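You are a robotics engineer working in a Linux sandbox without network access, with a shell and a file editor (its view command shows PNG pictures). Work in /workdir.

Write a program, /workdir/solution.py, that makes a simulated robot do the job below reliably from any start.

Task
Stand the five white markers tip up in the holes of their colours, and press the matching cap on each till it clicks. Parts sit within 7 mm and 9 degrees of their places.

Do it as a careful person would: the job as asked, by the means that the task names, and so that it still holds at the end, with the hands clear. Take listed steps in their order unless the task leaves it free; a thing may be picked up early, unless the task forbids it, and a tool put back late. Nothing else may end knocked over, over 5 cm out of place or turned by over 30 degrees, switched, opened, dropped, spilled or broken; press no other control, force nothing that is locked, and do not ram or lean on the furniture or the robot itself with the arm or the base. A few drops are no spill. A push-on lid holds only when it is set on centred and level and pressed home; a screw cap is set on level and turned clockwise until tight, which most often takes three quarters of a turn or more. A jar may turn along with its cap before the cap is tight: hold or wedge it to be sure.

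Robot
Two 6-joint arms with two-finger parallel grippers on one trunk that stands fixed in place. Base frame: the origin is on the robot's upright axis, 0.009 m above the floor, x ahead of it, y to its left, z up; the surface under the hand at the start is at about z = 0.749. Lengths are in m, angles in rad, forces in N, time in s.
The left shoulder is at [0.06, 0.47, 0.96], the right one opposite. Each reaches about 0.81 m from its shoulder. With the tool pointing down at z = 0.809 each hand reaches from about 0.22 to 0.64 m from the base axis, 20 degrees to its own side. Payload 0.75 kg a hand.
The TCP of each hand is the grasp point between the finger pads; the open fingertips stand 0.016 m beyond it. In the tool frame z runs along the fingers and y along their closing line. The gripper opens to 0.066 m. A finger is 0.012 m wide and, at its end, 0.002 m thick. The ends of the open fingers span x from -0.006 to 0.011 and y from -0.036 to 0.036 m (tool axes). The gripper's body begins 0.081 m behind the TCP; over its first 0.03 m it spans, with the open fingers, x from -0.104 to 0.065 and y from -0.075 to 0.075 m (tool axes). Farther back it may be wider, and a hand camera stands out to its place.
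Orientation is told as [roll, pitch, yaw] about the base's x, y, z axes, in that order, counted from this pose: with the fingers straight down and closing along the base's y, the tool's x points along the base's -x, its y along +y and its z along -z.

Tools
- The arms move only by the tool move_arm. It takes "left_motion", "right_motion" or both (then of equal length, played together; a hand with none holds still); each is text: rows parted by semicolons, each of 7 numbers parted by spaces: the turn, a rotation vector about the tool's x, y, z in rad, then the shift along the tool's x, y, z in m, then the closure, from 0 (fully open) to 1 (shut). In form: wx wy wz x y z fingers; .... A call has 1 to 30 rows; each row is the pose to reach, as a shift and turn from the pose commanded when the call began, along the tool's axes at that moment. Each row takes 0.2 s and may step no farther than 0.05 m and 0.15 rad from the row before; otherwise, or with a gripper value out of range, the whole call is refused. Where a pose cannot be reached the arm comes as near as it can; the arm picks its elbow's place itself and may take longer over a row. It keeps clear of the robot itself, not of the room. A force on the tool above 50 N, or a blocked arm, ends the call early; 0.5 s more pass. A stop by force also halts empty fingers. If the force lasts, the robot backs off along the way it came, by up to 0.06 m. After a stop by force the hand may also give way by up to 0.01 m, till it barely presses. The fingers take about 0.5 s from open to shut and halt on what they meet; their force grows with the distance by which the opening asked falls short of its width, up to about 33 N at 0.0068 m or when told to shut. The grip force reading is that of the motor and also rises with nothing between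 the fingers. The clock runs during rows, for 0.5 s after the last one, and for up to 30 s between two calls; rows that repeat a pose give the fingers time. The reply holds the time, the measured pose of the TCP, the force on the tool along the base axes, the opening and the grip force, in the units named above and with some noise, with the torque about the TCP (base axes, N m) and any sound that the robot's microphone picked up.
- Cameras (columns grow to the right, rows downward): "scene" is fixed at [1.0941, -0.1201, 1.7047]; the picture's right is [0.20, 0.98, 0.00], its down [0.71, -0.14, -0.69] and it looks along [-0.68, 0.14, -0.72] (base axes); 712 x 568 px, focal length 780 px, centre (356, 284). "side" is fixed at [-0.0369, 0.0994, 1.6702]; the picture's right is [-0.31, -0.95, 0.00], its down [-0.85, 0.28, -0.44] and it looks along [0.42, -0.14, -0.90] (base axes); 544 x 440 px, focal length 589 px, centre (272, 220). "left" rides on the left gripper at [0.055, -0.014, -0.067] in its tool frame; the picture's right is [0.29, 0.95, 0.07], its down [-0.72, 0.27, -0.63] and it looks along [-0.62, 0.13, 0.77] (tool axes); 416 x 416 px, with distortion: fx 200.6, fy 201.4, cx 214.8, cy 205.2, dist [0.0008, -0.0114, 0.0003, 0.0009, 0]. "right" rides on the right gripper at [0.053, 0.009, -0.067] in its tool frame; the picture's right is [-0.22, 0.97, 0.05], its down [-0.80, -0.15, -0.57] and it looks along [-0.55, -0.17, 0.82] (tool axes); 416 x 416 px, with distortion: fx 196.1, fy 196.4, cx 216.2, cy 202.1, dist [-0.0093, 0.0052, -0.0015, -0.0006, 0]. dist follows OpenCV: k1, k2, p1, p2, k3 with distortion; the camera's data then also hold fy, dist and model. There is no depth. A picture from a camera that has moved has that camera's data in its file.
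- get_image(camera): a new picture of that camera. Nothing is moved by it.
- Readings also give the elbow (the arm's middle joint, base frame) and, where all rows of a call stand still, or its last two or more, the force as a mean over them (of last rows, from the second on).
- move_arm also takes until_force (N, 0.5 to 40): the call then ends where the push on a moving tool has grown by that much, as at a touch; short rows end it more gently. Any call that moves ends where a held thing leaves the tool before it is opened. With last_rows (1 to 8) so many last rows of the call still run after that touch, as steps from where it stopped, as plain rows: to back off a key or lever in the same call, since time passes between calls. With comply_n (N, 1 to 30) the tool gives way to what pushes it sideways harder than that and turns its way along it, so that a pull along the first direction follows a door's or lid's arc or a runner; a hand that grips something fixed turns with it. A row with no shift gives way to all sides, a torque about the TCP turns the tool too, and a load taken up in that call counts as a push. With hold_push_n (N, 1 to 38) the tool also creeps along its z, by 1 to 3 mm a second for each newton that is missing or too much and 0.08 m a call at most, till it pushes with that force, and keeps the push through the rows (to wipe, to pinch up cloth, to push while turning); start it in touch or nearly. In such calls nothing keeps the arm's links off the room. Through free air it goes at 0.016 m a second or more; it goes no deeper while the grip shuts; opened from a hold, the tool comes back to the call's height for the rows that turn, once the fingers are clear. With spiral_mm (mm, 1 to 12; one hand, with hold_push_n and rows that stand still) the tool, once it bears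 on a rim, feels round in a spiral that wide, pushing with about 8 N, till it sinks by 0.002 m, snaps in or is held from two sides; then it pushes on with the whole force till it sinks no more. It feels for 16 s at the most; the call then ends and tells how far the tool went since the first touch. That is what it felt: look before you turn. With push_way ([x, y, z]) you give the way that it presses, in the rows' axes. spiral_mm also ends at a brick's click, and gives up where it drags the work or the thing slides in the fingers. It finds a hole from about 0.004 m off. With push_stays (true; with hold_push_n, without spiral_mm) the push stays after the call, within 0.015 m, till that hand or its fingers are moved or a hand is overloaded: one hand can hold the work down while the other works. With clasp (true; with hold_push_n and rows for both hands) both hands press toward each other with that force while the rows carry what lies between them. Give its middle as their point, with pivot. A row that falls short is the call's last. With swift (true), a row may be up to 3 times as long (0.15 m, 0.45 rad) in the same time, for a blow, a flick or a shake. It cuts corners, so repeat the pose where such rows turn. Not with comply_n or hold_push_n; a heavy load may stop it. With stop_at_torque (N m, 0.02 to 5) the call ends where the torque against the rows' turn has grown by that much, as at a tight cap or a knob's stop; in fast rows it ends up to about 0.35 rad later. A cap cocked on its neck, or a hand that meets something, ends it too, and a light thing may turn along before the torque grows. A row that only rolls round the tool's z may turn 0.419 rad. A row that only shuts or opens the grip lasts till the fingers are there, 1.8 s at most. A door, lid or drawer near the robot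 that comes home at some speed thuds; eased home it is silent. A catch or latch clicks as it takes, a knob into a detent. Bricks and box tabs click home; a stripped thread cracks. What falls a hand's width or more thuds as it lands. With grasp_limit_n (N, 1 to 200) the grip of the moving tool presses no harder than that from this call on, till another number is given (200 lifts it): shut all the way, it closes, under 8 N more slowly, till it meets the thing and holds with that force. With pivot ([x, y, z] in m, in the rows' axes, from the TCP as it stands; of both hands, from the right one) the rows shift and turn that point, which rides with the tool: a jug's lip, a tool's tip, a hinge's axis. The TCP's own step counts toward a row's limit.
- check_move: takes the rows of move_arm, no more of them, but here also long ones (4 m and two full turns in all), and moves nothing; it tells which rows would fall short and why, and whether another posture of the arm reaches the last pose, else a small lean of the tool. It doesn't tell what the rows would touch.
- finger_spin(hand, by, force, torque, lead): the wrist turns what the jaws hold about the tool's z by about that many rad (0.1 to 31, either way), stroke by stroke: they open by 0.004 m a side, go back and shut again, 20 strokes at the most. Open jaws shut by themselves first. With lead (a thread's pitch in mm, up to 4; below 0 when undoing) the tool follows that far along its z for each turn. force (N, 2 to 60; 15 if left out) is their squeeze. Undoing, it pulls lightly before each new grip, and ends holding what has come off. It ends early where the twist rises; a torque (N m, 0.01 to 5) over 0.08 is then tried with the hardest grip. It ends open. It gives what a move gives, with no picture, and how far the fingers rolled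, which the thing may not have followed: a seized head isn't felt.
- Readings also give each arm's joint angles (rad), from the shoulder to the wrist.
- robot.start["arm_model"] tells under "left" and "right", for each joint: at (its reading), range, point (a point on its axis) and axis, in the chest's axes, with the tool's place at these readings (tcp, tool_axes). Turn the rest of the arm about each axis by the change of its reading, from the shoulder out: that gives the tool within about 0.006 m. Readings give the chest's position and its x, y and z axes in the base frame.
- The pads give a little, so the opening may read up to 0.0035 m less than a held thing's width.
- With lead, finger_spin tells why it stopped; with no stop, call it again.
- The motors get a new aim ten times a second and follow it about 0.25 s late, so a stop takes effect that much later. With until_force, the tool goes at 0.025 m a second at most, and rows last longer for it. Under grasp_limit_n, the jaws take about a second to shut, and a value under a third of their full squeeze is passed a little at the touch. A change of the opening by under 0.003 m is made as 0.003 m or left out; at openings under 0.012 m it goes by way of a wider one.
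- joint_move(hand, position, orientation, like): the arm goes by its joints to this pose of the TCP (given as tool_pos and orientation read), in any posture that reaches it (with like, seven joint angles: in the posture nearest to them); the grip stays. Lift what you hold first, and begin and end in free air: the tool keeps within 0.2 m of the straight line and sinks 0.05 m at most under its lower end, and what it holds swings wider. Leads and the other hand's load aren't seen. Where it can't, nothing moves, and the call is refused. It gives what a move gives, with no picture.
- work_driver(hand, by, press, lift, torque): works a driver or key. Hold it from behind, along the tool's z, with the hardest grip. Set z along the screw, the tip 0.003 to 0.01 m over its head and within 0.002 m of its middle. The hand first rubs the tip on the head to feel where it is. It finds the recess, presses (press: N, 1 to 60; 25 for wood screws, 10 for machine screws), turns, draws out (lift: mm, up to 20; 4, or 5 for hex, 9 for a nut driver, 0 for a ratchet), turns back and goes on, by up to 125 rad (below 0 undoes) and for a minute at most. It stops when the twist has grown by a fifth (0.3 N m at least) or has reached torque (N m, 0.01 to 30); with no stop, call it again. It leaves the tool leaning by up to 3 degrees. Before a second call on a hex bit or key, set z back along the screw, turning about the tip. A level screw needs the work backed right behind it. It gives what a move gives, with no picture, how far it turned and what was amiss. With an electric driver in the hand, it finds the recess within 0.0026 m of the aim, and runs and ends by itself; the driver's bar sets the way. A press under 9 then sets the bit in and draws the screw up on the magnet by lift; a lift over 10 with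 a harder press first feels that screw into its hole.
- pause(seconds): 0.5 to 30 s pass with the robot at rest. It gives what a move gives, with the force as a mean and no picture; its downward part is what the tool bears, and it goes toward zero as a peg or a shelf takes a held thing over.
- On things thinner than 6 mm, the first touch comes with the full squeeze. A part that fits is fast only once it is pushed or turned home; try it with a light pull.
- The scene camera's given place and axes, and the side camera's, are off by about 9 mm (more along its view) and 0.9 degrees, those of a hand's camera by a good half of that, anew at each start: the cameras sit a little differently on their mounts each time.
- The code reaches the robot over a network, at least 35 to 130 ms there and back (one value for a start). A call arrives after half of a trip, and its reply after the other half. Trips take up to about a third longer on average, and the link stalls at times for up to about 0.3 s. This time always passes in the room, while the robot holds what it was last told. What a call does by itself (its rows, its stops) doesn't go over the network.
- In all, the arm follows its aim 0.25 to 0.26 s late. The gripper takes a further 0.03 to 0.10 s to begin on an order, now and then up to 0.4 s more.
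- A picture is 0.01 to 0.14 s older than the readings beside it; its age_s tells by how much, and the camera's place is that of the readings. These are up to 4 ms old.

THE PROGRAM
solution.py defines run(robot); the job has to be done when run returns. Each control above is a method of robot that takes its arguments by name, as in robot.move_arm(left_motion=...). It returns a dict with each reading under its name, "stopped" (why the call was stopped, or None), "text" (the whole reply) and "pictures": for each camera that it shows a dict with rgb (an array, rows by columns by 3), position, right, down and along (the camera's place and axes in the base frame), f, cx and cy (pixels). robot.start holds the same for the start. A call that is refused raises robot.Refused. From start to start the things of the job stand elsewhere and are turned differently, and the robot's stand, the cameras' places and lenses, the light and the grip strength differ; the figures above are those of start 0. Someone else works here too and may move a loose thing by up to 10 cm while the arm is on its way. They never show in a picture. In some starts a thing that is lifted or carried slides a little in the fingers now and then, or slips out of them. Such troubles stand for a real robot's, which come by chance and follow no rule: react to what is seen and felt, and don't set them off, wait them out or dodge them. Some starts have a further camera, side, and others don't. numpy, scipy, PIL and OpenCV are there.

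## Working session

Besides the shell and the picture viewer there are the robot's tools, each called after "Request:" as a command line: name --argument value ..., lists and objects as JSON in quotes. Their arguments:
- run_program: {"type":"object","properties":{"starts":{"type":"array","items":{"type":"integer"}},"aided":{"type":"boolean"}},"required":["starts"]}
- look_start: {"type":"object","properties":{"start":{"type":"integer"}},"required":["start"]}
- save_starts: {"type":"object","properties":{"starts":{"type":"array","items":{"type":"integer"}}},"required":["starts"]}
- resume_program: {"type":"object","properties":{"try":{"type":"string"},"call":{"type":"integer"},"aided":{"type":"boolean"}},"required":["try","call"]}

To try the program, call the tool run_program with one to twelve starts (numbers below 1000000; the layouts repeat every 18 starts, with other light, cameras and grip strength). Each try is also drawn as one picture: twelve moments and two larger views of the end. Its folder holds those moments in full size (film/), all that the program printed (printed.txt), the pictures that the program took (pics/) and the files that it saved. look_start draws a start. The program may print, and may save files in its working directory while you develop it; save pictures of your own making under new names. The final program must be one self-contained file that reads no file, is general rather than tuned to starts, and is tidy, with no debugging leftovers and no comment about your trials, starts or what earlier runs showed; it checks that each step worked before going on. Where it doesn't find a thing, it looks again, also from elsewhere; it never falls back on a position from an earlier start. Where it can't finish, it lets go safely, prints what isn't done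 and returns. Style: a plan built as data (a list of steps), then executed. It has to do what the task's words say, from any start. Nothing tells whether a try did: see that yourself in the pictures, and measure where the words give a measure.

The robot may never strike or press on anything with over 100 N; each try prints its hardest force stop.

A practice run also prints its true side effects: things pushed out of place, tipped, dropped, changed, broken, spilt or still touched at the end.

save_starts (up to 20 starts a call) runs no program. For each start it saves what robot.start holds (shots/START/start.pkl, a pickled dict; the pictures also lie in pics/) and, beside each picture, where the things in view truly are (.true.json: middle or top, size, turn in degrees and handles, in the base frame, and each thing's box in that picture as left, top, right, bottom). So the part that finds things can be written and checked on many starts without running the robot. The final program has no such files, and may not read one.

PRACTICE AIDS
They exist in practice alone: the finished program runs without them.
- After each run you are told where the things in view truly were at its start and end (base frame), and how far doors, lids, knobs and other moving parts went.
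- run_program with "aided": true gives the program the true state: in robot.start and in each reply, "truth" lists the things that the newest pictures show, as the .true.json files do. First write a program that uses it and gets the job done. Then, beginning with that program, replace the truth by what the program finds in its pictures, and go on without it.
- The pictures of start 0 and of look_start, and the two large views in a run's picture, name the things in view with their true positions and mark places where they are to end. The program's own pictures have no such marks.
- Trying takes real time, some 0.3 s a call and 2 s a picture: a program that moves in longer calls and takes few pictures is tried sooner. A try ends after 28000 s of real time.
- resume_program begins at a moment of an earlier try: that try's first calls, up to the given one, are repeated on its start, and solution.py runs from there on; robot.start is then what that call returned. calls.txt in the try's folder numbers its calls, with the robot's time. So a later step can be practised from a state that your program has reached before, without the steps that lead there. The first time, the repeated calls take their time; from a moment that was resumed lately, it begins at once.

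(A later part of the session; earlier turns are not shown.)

```bash
cd /workdir && ls -la src dev && cat dev/build.py && cat dev/m3.py && wc -l src/*
```

```text
dev:
total 600056
drwxr-xr-x 2 agent agent      4096 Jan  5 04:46 .
drwxr-xr-x 9 agent agent      4096 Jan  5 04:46 ..
-rw-r--r-- 1 agent agent       927 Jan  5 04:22 a.txt
-rw-r--r-- 1 agent agent       959 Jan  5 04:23 b.txt
-rw-r--r-- 1 agent agent       308 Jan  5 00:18 build.py
-rw-r--r-- 1 agent agent    387369 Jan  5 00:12 cal0.pkl
-rw-r--r-- 1 agent agent    389907 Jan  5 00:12 cal11.pkl
-rw-r--r-- 1 agent agent    390912 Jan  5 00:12 cal16.pkl
-rw-r--r-- 1 agent agent      6270 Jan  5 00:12 calib.py
-rw-r--r-- 1 agent agent      2088 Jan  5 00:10 col.py
-rw-r--r-- 1 agent agent 336804006 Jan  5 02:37 crops.pkl
-rw-r--r-- 1 agent agent 111648351 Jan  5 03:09 crops013.pkl
-rw-r--r-- 1 agent agent 144880744 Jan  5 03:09 crops017.pkl
-rw-r--r-- 1 agent agent     69457 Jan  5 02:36 ds.pkl
-rw-r--r-- 1 agent agent      1751 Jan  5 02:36 ds.py
-rw-r--r-- 1 agent agent      1691 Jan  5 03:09 ds2.py
-rw-r--r-- 1 agent agent     15184 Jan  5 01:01 e1.py
-rw-r--r-- 1 agent agent      5248 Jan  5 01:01 e2.py
-rw-r--r-- 1 agent agent      4403 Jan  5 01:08 e3.py
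-rw-r--r-- 1 agent agent     10332 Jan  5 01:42 e4.py
-rw-r--r-- 1 agent agent      1610 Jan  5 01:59 e5.py
-rw-r--r-- 1 agent agent       913 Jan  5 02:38 e6.py
-rw-r--r-- 1 agent agent       244 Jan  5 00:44 ed.py
-rw-r--r-- 1 agent agent      3681 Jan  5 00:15 fing.py
-rw-r--r-- 1 agent agent      2641 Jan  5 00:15 fing2.py
-rw-r--r-- 1 agent agent       898 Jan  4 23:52 fr.py
-rw-r--r-- 1 agent agent      1335 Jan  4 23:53 fr2.py
-rw-r--r-- 1 agent agent      1207 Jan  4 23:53 fr3.py
-rw-r--r-- 1 agent agent       547 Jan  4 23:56 fr4.py
-rw-r--r-- 1 agent agent       628 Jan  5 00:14 fr5.py
-rw-r--r-- 1 agent agent      1396 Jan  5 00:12 kerr.py
-rw-r--r-- 1 agent agent      2109 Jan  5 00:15 kerr2.py
-rw-r--r-- 1 agent agent      1818 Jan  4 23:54 kin0.py
-rw-r--r-- 1 agent agent       753 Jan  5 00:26 kp.py
-rw-r--r-- 1 agent agent   3849562 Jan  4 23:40 m0.png
-rw-r--r-- 1 agent agent   3676708 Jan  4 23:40 m1.png
-rw-r--r-- 1 agent agent        81 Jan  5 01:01 m1.py
-rw-r--r-- 1 agent agent   3713312 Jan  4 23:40 m2.png
-rw-r--r-- 1 agent agent       209 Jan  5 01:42 m2.py
-rw-r--r-- 1 agent agent   1227495 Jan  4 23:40 m3.png
-rw-r--r-- 1 agent agent       969 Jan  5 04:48 m3.py
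-rw-r--r-- 1 agent agent        93 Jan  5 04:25 m4.py
-rw-r--r-- 1 agent agent       149 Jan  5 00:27 m_survey.py
-rw-r--r-- 1 agent agent       523 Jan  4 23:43 mo.py
-rw-r--r-- 1 agent agent       443 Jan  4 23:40 mont.py
-rw-r--r-- 1 agent agent       126 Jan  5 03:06 pic.py
-rw-r--r-- 1 agent agent      1057 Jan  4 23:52 pl.py
-rw-r--r-- 1 agent agent      2238 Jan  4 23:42 pnp.py
-rw-r--r-- 1 agent agent      1773 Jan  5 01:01 rec.py
-rw-r--r-- 1 agent agent      2075 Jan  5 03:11 rep.py
-rw-r--r-- 1 agent agent      3175 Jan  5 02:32 replay.py
-rw-r--r-- 1 agent agent     92220 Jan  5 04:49 sol.py
-rw-r--r-- 1 agent agent       963 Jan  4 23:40 summ.py
-rw-r--r-- 1 agent agent       482 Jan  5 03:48 t216.py
-rw-r--r-- 1 agent agent      1461 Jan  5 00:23 t_cal.py
-rw-r--r-- 1 agent agent       786 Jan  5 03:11 t_coax.py
-rw-r--r-- 1 agent agent       614 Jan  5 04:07 t_f.py
-rw-r--r-- 1 agent agent      1787 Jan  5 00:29 t_false.py
-rw-r--r-- 1 agent agent      1548 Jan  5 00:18 t_find.py
-rw-r--r-- 1 agent agent       669 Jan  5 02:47 t_id.py
-rw-r--r-- 1 agent agent      1059 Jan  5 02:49 t_id2.py
-rw-r--r-- 1 agent agent       510 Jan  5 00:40 t_k.py
-rw-r--r-- 1 agent agent       757 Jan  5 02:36 t_m2.py
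-rw-r--r-- 1 agent agent      1012 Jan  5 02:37 t_m3.py
-rw-r--r-- 1 agent agent      1292 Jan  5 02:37 t_m4.py
-rw-r--r-- 1 agent agent      1253 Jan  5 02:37 t_m5.py
-rw-r--r-- 1 agent agent       603 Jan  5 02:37 t_m6.py
-rw-r--r-- 1 agent agent      1121 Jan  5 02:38 t_m7.py
-rw-r--r-- 1 agent agent      1493 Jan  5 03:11 t_m8.py
-rw-r--r-- 1 agent agent      1288 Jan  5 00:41 t_mouth.py
-rw-r--r-- 1 agent agent      1493 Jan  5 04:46 t_odd.py
-rw-r--r-- 1 agent agent       615 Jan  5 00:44 t_plan.py
-rw-r--r-- 1 agent agent       632 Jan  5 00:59 t_set.py
-rw-r--r-- 1 agent agent      3598 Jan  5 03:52 t_sim.py
-rw-r--r-- 1 agent agent       494 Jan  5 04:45 t_slip.py
-rw-r--r-- 1 agent agent       669 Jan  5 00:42 t_taper.py
-rw-r--r-- 1 agent agent      1290 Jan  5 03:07 t_tip.py
-rw-r--r-- 1 agent agent       790 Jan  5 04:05 t_w3.py
-rw-r--r-- 1 agent agent      1234 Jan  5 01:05 t_why.py
-rw-r--r-- 1 agent agent       713 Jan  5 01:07 t_why2.py
-rw-r--r-- 1 agent agent     11402 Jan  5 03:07 tip013.pkl
-rw-r--r-- 1 agent agent     14786 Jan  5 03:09 tip017.pkl
-rw-r--r-- 1 agent agent   3489504 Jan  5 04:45 v.png
-rw-r--r-- 1 agent agent     39935 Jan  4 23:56 v2.png
-rw-r--r-- 1 agent agent      4070 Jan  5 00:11 vis0.py
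-rw-r--r-- 1 agent agent   1345866 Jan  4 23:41 z.png
-rw-r--r-- 1 agent agent       918 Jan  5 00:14 z.py
-rw-r--r-- 1 agent agent   2067652 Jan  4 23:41 z2.png

src:
total 116
drwxr-xr-x 2 agent agent  4096 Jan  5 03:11 .
drwxr-xr-x 9 agent agent  4096 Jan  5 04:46 ..
-rw-r--r-- 1 agent agent  2204 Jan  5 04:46 a_geometry.py
-rw-r--r-- 1 agent agent  2789 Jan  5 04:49 b_things.py
-rw-r--r-- 1 agent agent 11405 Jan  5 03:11 c_vision.py
-rw-r--r-- 1 agent agent  4292 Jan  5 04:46 d_find.py
-rw-r--r-- 1 agent agent  9290 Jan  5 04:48 e_arm.py
-rw-r--r-- 1 agent agent  3386 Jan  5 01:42 f_hand.py
-rw-r--r-- 1 agent agent  7175 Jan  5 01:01 g_world.py
-rw-r--r-- 1 agent agent  6320 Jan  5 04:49 h_plan.py
-rw-r--r-- 1 agent agent  7617 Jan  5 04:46 i_holds.py
-rw-r--r-- 1 agent agent 15746 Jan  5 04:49 j_survey.py
-rw-r--r-- 1 agent agent 18602 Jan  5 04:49 k_handle.py
-rw-r--r-- 1 agent agent  3372 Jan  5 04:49 l_run.py
import glob,sys
s='\n\n'.join(open(f).read() for f in sorted(glob.glob('/workdir/src/*.py')))
open('/workdir/dev/sol.py','w').write(s)
if len(sys.argv)>1:
    if sys.argv[1]!='final': s+=''.join('\n\n'+open('/workdir/dev/'+f+'.py').read() for f in sys.argv[1:])
    open('/workdir/solution.py','w').write(s)
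_play = Arm.play
_D = {'marker': 0, 'cap': 0}


def _dropping_play(self, aims, **o):
    rng = _D.setdefault('rng', np.random.default_rng(int(abs(self.joints.sum()) * 1e6)))
    if self.load and self.opening == 0 and self.width > 0.008 and _D[self.load.kind] < 3:
        k = rng.integers(len(aims))
        up = (self.tool_at(aims[k]) @ self.grasp)[2, 2] > 0.9
        if rng.random() < (0.016 if up else 0.002) * len(aims):
            _D[self.load.kind] += 1
            _play(self, aims[:k + 1])
            pose = self.tool @ self.grasp
            trace('FAILED DROP', self.load.name, pose[:3, 3] * 1e3, pose[:3, 2])
            self.set_fingers(self.width + 0.004); self.set_fingers(0)
            if self.width < 0.008:
                self.load.state = 'lost'
                raise StepFailed('test drop')
            trace('FAILED REGRIP', self.width)
            aims = aims[k:]
    _play(self, aims, **o)


Arm.play = _dropping_play
print = lambda *a: None
   83 src/a_geometry.py
   68 src/b_things.py
  220 src/c_vision.py
   88 src/d_find.py
  182 src/e_arm.py
   67 src/f_hand.py
  133 src/g_world.py
  127 src/h_plan.py
  150 src/i_holds.py
  299 src/j_survey.py
  379 src/k_handle.py
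   74 src/l_run.py
 1870 total
```

```bash
cd /workdir && sed -i '$ d' dev/m3.py && tail -3 dev/m3.py && cat src/a_geometry.py src/b_things.py src/c_vision.py src/d_find.py
```

```text
Arm.play = _dropping_play
"""Stand five markers tip up in the holes of their colours and press their caps on.

The arms first look over the table, which locates the parts and calibrates joints, cameras and
fingertips. Each part is then taken with a tilted hand, its lower end toward the hand camera, so
that the camera sees both the part and its goal while the part is brought in.

Poses are 4 x 4 matrices in the base frame. A part's origin is at the end that is to point down
(a marker's butt, a cap's mouth) and its z runs along it. A twist is (turn, shift).
"""
import copy
import itertools
import re
from collections import Counter, namedtuple

import cv2
import numpy as np
from scipy import ndimage
from scipy.spatial import ConvexHull
from scipy.spatial.transform import Rotation

X, Y, Z = np.eye(3)


class StepFailed(Exception):
    """A step did not have the effect that it should have."""


# ---------------------------------------------------------------- geometry

def rot(turn):
    return cv2.Rodrigues(np.asarray(turn, float))[0]


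def frame(axes=np.eye(3), at=(0, 0, 0)):
    pose = np.eye(4)
    pose[:3, :3], pose[:3, 3] = axes, at
    return pose


def inverse(pose):
    return frame(pose[:3, :3].T, -pose[:3, 3] @ pose[:3, :3])


def carry(pose, points):
    return np.asarray(points) @ pose[:3, :3].T + pose[:3, 3]


def shifted(pose, shift):
    return frame(pose[:3, :3], pose[:3, 3] + shift)


def from_twist(twist):
    return frame(rot(twist[:3]), twist[3:])


def to_twist(pose):
    return np.r_[Rotation.from_matrix(pose[:3, :3]).as_rotvec(), pose[:3, 3]]


def norm(vectors):
    return np.linalg.norm(vectors, axis=-1)


def unit(vectors):
    return vectors / np.maximum(norm(vectors), 1e-12)[..., None]


def heading(vector):
    return np.arctan2(vector[1], vector[0])


def angle_between(a, b):
    return np.arccos(np.clip(unit(a) @ unit(b), -1, 1))


def distance_to_segment(points, a, b):
    along = np.clip((points - a) @ (b - a) / ((b - a) @ (b - a)), 0, 1)
    return norm(points - a - along[..., None] * (b - a))


def distance_to_box(points, low, high):
    outside = np.maximum(low - points, points - high)
    return norm(np.maximum(outside, 0)) + np.minimum(outside.max(-1), 0)
# ---------------------------------------------------------------- the things of the job

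Paint = namedtuple('Paint', 'hue lowest_hue highest_hue least_saturation')
PAINTS = {
    'red': Paint(0, -25, 14, 0.42),
    'orange': Paint(27, 14, 48, 0.50),
    'green': Paint(112, 80, 160, 0.27),
    'blue': Paint(218, 195, 240, 0.33),
    'purple': Paint(272, 246, 305, 0.27),
}
COLOURS = tuple(PAINTS)

# Nominal sizes. The survey measures the factor by which the real ones differ.
LENGTH = {'marker': 0.1265, 'cap': 0.0342}
HALF_WIDTH = 0.0074
SHOULDER = 0.0961
BUTT_MIDDLE, BAND_MIDDLE = 0.0097, 0.0883
HOLE_PITCH = 0.0385
HOLE_DEPTH = 0.0386
STAND_SIZE = np.array([0.205, 0.058, 0.0458])

RIM = 32
Patch = namedtuple('Patch', 'points ends hollow')


def rim(height, radius, squareness=2.0):
    """Points round a circle or a rounded square, given in millimetres."""
    angles = np.arange(RIM) * 2 * np.pi / RIM
    c, s = np.cos(angles), np.sin(angles)
    reach = radius / (abs(c) ** squareness + abs(s) ** squareness) ** (1 / squareness)
    return np.c_[reach * c, reach * s, np.full(RIM, height)] / 1000


def solid(profile, squareness, *ends):
    """A convex coloured piece. An end is free, flush with a white piece or at a step to one."""
    return Patch(np.vstack([rim(z, r, squareness) for z, r in profile]), ends, False)


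BUTT = solid([(0, 5.7), (1.5, 6.8), (19.3, 6.95)], 3.8, 'free', 'flush')
BAND = solid([(80.5, 6.9), (95.1, 6.9), (96.1, 6.1)], 3.8, 'flush', 'step')
NIB = solid([(114.4, 2.45), (121.5, 1.85), (126.5, 0.3)], 2.0, 'step', 'free')
CAP = solid([(0, 7.05), (20, 7.12), (28, 7.0), (33, 6.2), (34.2, 4.8)], 3.2, 'free', 'free')
RING = (Patch(rim(0, 15.15), (), False), Patch(rim(0, 9.6), (), True))


class Part:
    """A marker or a cap. Its state is 'lost', 'lying', 'held', 'placed' or, of a cap, 'home'."""

    def __init__(self, kind, colour):
        self.kind, self.colour = kind, colour
        self.name = f'{colour} {kind}'
        self.pose, self.state = None, 'lost'
        self.certainty, self.approach = 0, None
        self.patches = [(patch, colour) for patch in ((BUTT, BAND, NIB) if kind == 'marker' else (CAP,))]
        self.landmarks = np.outer([BUTT_MIDDLE, BAND_MIDDLE] if kind == 'marker' else [LENGTH[kind] / 2], Z)


class Stand:
    """The block with the holes. Its origin is in the middle of its top, its x along the row."""

    kind = name = 'stand'

    def __init__(self, order):
        self.pose, self.order = None, order
        self.holes = {colour: (i - 2) * HOLE_PITCH * X for i, colour in enumerate(order)}
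        self.patches = [(ring._replace(points=ring.points + at), colour)
                        for colour, at in self.holes.items() for ring in RING]
        self.landmarks = np.array(list(self.holes.values()))
# ---------------------------------------------------------------- pictures

EDGE_INSET = 0.3
FINEST_GRAIN = 0.0007
MAP_CELL = 0.0015
MAP_GRID = np.stack(np.meshgrid(np.arange(0.12, 0.80, MAP_CELL), np.arange(-0.7, 0.7, MAP_CELL),
                                indexing='ij'), -1)

Blob = namedtuple('Blob', 'centre area axis')
Edges = namedtuple('Edges', 'points slopes misses solid match')


def given_pose(data):
    return frame(Rotation.from_matrix(np.c_[data['right'], data['down'], data['along']]).as_matrix(), data['position'])


def colour_labels(hue, vividness):
    """For each pixel, the number of the paint that it shows, or 0."""
    labels = np.zeros(hue.shape, np.uint8)
    for label, paint in enumerate(PAINTS.values(), 1):
        labels[(vividness > paint.least_saturation) & (hue >= paint.lowest_hue) & (hue < paint.highest_hue)] = label
    return labels


class Picture:
    """A white-balanced picture with its lens and the best known pose of its camera."""

    def __init__(self, camera, data, table, whites):
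        self.camera = camera
        self.lens = np.array([[data['f'], 0, data['cx'] - 0.5],
                              [0, data.get('fy', data['f']), data['cy'] - 0.5], [0, 0, 1]])
        self.distortion = np.array(data.get('dist', np.zeros(5)), float)
        self.pose = given_pose(data)
        self.joints = self.opening = None
        self.inset = EDGE_INSET
        self.size = np.array(data['rgb'].shape[1::-1])
        self.hidden = np.zeros(data['rgb'].shape[:2], np.uint8)
        rgb = cv2.GaussianBlur(data['rgb'].astype(np.float32), (0, 0), 0.6)
        if len(whites) < 12:
            whites.append(self.table_colour(rgb, table))
        self.rgb = rgb / np.median(whites, 0)
        hue, saturation, value = cv2.split(cv2.cvtColor(self.rgb, cv2.COLOR_RGB2HSV))
        hue = (hue + 40) % 360 - 40
        self.greys = np.uint8(saturation < 0.22) * np.uint8(1 + (value > 0.45))
        self.labels = colour_labels(hue, saturation * np.minimum(value / 0.3, 1))
        self.faint_labels = colour_labels(hue, saturation * np.minimum(value / 0.15, 1) / 0.7)

    def table_colour(self, rgb, table):
        grid = MAP_GRID[100:270:6, 130:-130:6].reshape(-1, 2)
        pixels = self.project(np.c_[grid, np.full(len(grid), table)])
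        inside = self.contains(pixels)
        colours = sample(rgb, pixels[inside]) if inside.sum() > 50 else rgb[::4, ::4].reshape(-1, 3)
        brightness = colours.min(1)
        return np.median(colours[brightness >= 0.75 * np.percentile(brightness, 90)], 0) + 1e-3

    @property
    def eye(self):
        return self.pose[:3, 3]

    def project(self, points):
        local = (points - self.eye) @ self.pose[:3, :3]
        depth = np.maximum(local[..., 2], 1e-3)
        x, y = local[..., 0] / depth, local[..., 1] / depth
        r = np.minimum(x * x + y * y, 3.5)
        k1, k2, p1, p2, k3 = self.distortion
        gain = 1 + r * (k1 + r * (k2 + r * k3)) + 2 * np.clip(p1 * y + p2 * x, -0.01, 0.01)
        return np.stack([x * gain + p2 * r, y * gain + p1 * r], -1) * np.diag(self.lens)[:2] + self.lens[:2, 2]

    def contains(self, pixels, border=2):
        return ((pixels >= border) & (pixels < self.size - 1 - border)).all(-1)

    def shows(self, pixels):
        return self.contains(pixels) & (sample(self.hidden, pixels) == 0)

    def from_above(self, image, height):
        """An image of this camera, redrawn as a map of the level plane at that height."""
        return sample(image, self.project(np.dstack([MAP_GRID, np.full(MAP_GRID.shape[:2], height)])))

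    def blobs(self, height, least_width=0.0):
        """The patches of each colour, as they would lie on the level plane at that height."""
        labels = self.from_above(self.labels, height)
        kernel = np.ones((2 * int(least_width / MAP_CELL / 2) + 1,) * 2, np.uint8)
        found = {colour: [] for colour in COLOURS}
        for label, colour in enumerate(COLOURS, 1):
            mask = cv2.morphologyEx((labels == label).astype(np.uint8), cv2.MORPH_OPEN, kernel)
            for contour in cv2.findContours(mask, cv2.RETR_EXTERNAL, cv2.CHAIN_APPROX_SIMPLE)[0]:
                m = cv2.moments(cv2.convexHull(contour))
                area = m['m00'] * MAP_CELL ** 2
                if 60e-6 < area < 2000e-6:
                    centre = MAP_GRID[0, 0] + MAP_CELL * np.array([m['m01'], m['m10']]) / m['m00']
                    axis = np.arctan2(2 * m['mu11'], m['mu02'] - m['mu20']) / 2
                    found[colour].append(Blob(np.r_[centre, height], area, rot(axis * Z) @ X))
        return found

    def outline(self, points, patch):
        """Points along the border that a convex patch shows, with their outward normals."""
        pixels = self.project(points)
        if not self.contains(pixels).any() or abs(pixels).max() > 1500:
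            return None
        first = cv2.convexHull(pixels.astype(np.float32), returnPoints=False)[:, 0]
        second = np.roll(first, -1)
        outward = (pixels[first] + pixels[second]) / 2 - pixels.mean(0)
        rims = points.reshape(-1, RIM, 3)
        for (index, neighbour), end in zip(((0, 1), (len(rims) - 1, -2)), patch.ends):
            centre = rims[index].mean(0)
            inward = rims[neighbour].mean(0) - centre
            if end == 'free' or inward @ (centre - self.eye) < 0:
                continue
            keep = (first // RIM != index) | (second // RIM != index)
            first, second, outward = first[keep], second[keep], outward[keep]
            if end == 'flush':
                facing = (unit(rims[index] - centre) * unit(self.eye - rims[index])).sum(1)
                near = np.flatnonzero(facing > 0.45)
                arc = rims[index][near]
                first, second = np.r_[first, index * RIM + near], np.r_[second, index * RIM + (near + 1) % RIM]
                outward = np.r_[outward, self.project(arc) - self.project(arc + 0.05 * inward)]
        sides = pixels[second] - pixels[first]
        reached = np.cumsum(norm(sides))
        if len(sides) < 2 or reached[-1] < 5:
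            return None
        normals = unit(sides[:, ::-1] * (1, -1))
        normals *= np.sign((normals * outward).sum(1, keepdims=True)) * (-1 if patch.hollow else 1)
        stations = np.arange(1, reached[-1], 2.0)
        side = np.searchsorted(reached, stations)
        back = ((reached[side] - stations) / norm(sides)[side])[:, None]
        return points[first[side]] * back + points[second[side]] * (1 - back), normals[side]

    def colour_edges(self, pixels, normals, colour, reach):
        """How far along each normal that colour ends, and whether it does within reach."""
        track = tracks(pixels, normals, reach)
        tint = np.cos(np.radians(PAINTS[colour].hue - np.array([0, 120, 240]))) * 2 / 3
        vivid, faint = (sample(image, track) == COLOURS.index(colour) + 1 for image in (self.labels, self.faint_labels))
        return steepest_fall(sample(self.rgb, track) @ tint, faint, ~vivid & self.shows(track))

    def slopes(self, points, normals):
        """Pixels that the points move along their normals for each metre along x, y and z."""
        moved = self.project(points[:, None] + 1e-5 * np.eye(3)) - self.project(points)[:, None]
        return (moved * normals[:, None]).sum(-1) / 1e-5

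    def edges(self, patches, pose, scale, reach):
        """Compare the outline of a thing at that pose with the picture. None if it is out of view.

        Lengths count in pixels or, from close by, where gloss and shade blur an edge, in coarser grains.
        """
        rows, hits, shown, total = [], 0, 0, 0
        for patch, colour in patches:
            border = self.outline(carry(pose, patch.points * scale), patch)
            if border is None:
                continue
            points, normals = border
            pixels, slopes = self.project(points), self.slopes(points, normals)
            grain = max(1, FINEST_GRAIN * np.median(norm(slopes)))
            offsets, found = self.colour_edges(pixels, normals * grain, colour, reach)
            is_solid = np.full(len(points), bool(patch.ends))
            misses = -offsets - is_solid * self.inset / grain
            visible = self.shows(pixels) & self.shows(pixels + 2.5 * grain * normals)
            rows.append(np.c_[points, slopes / grain, misses, is_solid][found & visible])
            hits += (found & visible & (abs(misses) < 1.2)).sum()
            shown, total = shown + visible.sum(), total + len(points)
        if shown < max(8, 0.15 * total):
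            return None
        rows = np.vstack(rows)
        return Edges(rows[:, :3], rows[:, 3:6], rows[:, 6], rows[:, 7], hits / shown)


def sample(image, pixels):
    where = np.clip(pixels, -9, 9999).astype(np.float32).reshape(len(pixels), -1, 2)
    mode = cv2.INTER_NEAREST if image.dtype == np.uint8 else cv2.INTER_LINEAR
    return cv2.remap(image, where, None, mode).reshape(pixels.shape[:-1] + image.shape[2:])


def tracks(pixels, normals, reach):
    """Search lines across an outline, in steps of half a pixel."""
    return pixels[:, None] + np.arange(-reach - 2.5, reach + 2.6, 0.5)[:, None] * normals[:, None]


def steepest_fall(values, inside, outside):
    """Where on each search line the values fall from an inside to an outside stretch."""
    fall = values[:, :-2] - values[:, 2:]
    core = fall[:, 4:-4]
    offsets = (np.arange(core.shape[1]) - core.shape[1] // 2) / 2
    peaks = (inside[:, :-10] | inside[:, 2:-8]) & outside[:, 10:] & (core >= fall[:, 3:-5]) & (core >= fall[:, 5:-3])
    strength = np.where(peaks, core, 0) / (1 + (offsets / offsets[-1]) ** 2)
    best = strength.argmax(1)
    around = np.take_along_axis(fall, best[:, None] + np.arange(9), 1)
    weights = np.maximum(around - 0.3 * around[:, 4:5], 0)
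    return offsets[best] + weights @ np.linspace(-2, 2, 9) / (weights.sum(1) + 1e-9), strength.max(1) > 0.008


def twist_slopes(points, slopes):
    return np.c_[np.cross(points, slopes), slopes]


def robust_weights(misses, reach):
    return 1 / np.sqrt(1 + (misses / (0.25 * reach)) ** 2)


def fit_pose(patches, pose, scale, pictures, pivot, spread, reaches=(6, 4, 2, 2)):
    """Fit a thing's outline to pictures. It may move about the pivot frame by about `spread`."""
    twist, local = np.zeros(6), inverse(pivot) @ pose
    prior = 1 / np.r_[spread, np.full(len(pictures), 0.25)] ** 2
    for reach in reaches:
        normal, gradient = np.diag(prior), np.r_[twist, np.zeros(len(pictures))] * prior
        for picture, own_inset in zip(pictures, np.eye(len(pictures))):
            edges = picture.edges(patches, pose, scale, reach)
            if edges is not None:
                slopes = twist_slopes(carry(inverse(pivot), edges.points) - twist[3:], edges.slopes @ pivot[:3, :3])
                weights = robust_weights(edges.misses, reach)
                rows = np.c_[slopes, np.outer(edges.solid, own_inset)] * weights[:, None]
                normal += rows.T @ rows
                gradient += rows.T @ (edges.misses * weights)
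        twist -= np.linalg.solve(normal, gradient)[:6]
        pose = pivot @ from_twist(twist) @ local
    return pose


def match(patches, pose, scale, picture):
    """The share of a thing's outline that the picture confirms; None if it is out of view."""
    edges = picture.edges(patches, pose, scale, 2)
    return None if edges is None else edges.match
# ---------------------------------------------------------------- finding things

Sighting = namedtuple('Sighting', 'thing pose quality picture pixels')
ON_TABLE = np.array([0.02, 0.02, 0.3, 0.01, 0.01, 0.001])
UPRIGHT = np.array([0.001, 0.001, 0.1, 0.01, 0.01, 0.0002])
NEAR_TABLE = np.array([0.08, 0.08, 0.3, 0.03, 0.03, 0.02])


def lying_pose(middle, axis, length):
    return sloping_pose(middle, axis * (1, 1, 0) + 1e-9 * X, length / 2)


def sloping_pose(point, axis, along):
    """The pose, with its y level, of a part that has this point at that distance along it."""
    axes = rot(heading(axis) * Z) @ rot(angle_between(Z, axis) * Y)
    return frame(axes, point - axes[:, 2] * along)


def bearing(pose):
    """The way in which a part points over the table; of an upright one, the way in which it faces."""
    return heading(pose[:3, 1]) - np.pi / 2


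def sighting(thing, pose, scale, picture):
    quality = match(thing.patches, pose, scale, picture) or 0
    return Sighting(thing, pose, quality, picture, picture.project(carry(pose, thing.landmarks * scale)))


def barrel_is_white(pose, scale, picture):
    along = np.linspace(0.028, 0.072, 12)[:, None] * Z
    pixels = picture.project(carry(pose, np.vstack([along + side * Y for side in (-0.004, 0, 0.004)]) * scale))
    pixels = pixels[picture.shows(pixels)]
    return len(pixels) > 0 and np.percentile(sample(picture.rgb, pixels).min(1), 60) > 0.45


def guesses(part, blobs, scale):
    """Poses in which a lying part would give some of these blobs."""
    length = LENGTH[part.kind] * scale
    if part.kind == 'cap':
        return [lying_pose(blob.centre, blob.axis, length) for blob in blobs if blob.area > 200e-6]
    apart = (BAND_MIDDLE - BUTT_MIDDLE) * scale
    share = (length / 2 - BUTT_MIDDLE * scale) / apart
    return [lying_pose(butt.centre + share * (band.centre - butt.centre), band.centre - butt.centre, length)
            for butt, band in itertools.permutations(blobs, 2)
            if 0.75 < norm(band.centre - butt.centre) / apart < 1.3]


def sight_parts(parts, picture, table, scale, spread):
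    blobs = picture.blobs(table + HALF_WIDTH, least_width=0.004)
    sightings = []
    for part in parts:
        for pose in guesses(part, blobs[part.colour], scale):
            pivot = frame(at=carry(pose, part.landmarks).mean(0))
            seen = sighting(part, fit_pose(part.patches, pose, scale, [picture], pivot, spread), scale, picture)
            if seen.quality > 0.6 and (part.kind == 'cap' or barrel_is_white(seen.pose, scale, picture)):
                sightings.append(seen)
    return sightings


def sight_stand(picture, table, scale, spread):
    """Look for five rings of different colours, evenly spaced in a row."""
    rings = [(colour, blob.centre) for colour, blobs in picture.blobs(table + STAND_SIZE[2] * scale).items()
             for blob in blobs if blob.area > 300e-6]
    sightings = []
    for (_, a), (_, b) in itertools.combinations(rings, 2):
        if not 0.75 < norm(b - a) / (4 * HOLE_PITCH) < 1.3:
            continue
        order = tuple(colour for place in np.linspace(a, b, 5) for colour, at in rings if norm(at - place) < 0.008)
        if sorted(order) == sorted(COLOURS):
            stand, pose = Stand(order), frame(rot(heading(b - a) * Z), (a + b) / 2)
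            pose = fit_pose(stand.patches, pose, scale, [picture], pose, spread)
            sightings.append(sighting(stand, pose, scale, picture))
    return [seen for seen in sightings if seen.quality > 0.5]


def most_agreed(sightings):
    """The sighting that most others of the same thing bear out."""
    marks = np.array([carry(seen.pose, seen.thing.landmarks) for seen in sightings])
    nearness = np.exp(-(norm(marks[:, None] - marks).max(-1) / 0.05) ** 2)
    return sightings[np.argmax(nearness @ [seen.quality - 0.45 for seen in sightings])]


def landmark_misses(seen, pose, scale):
    """How far a thing's landmarks, at this pose, are from where a sighting had them."""
    points = carry(pose, seen.thing.landmarks * scale)
    misses = (seen.picture.project(points) - seen.pixels).ravel()
    points, normals = points.repeat(2, 0), np.tile(np.eye(2), (len(points), 1))
    return Edges(points, seen.picture.slopes(points, normals), misses, 0 * misses, seen.quality)
```

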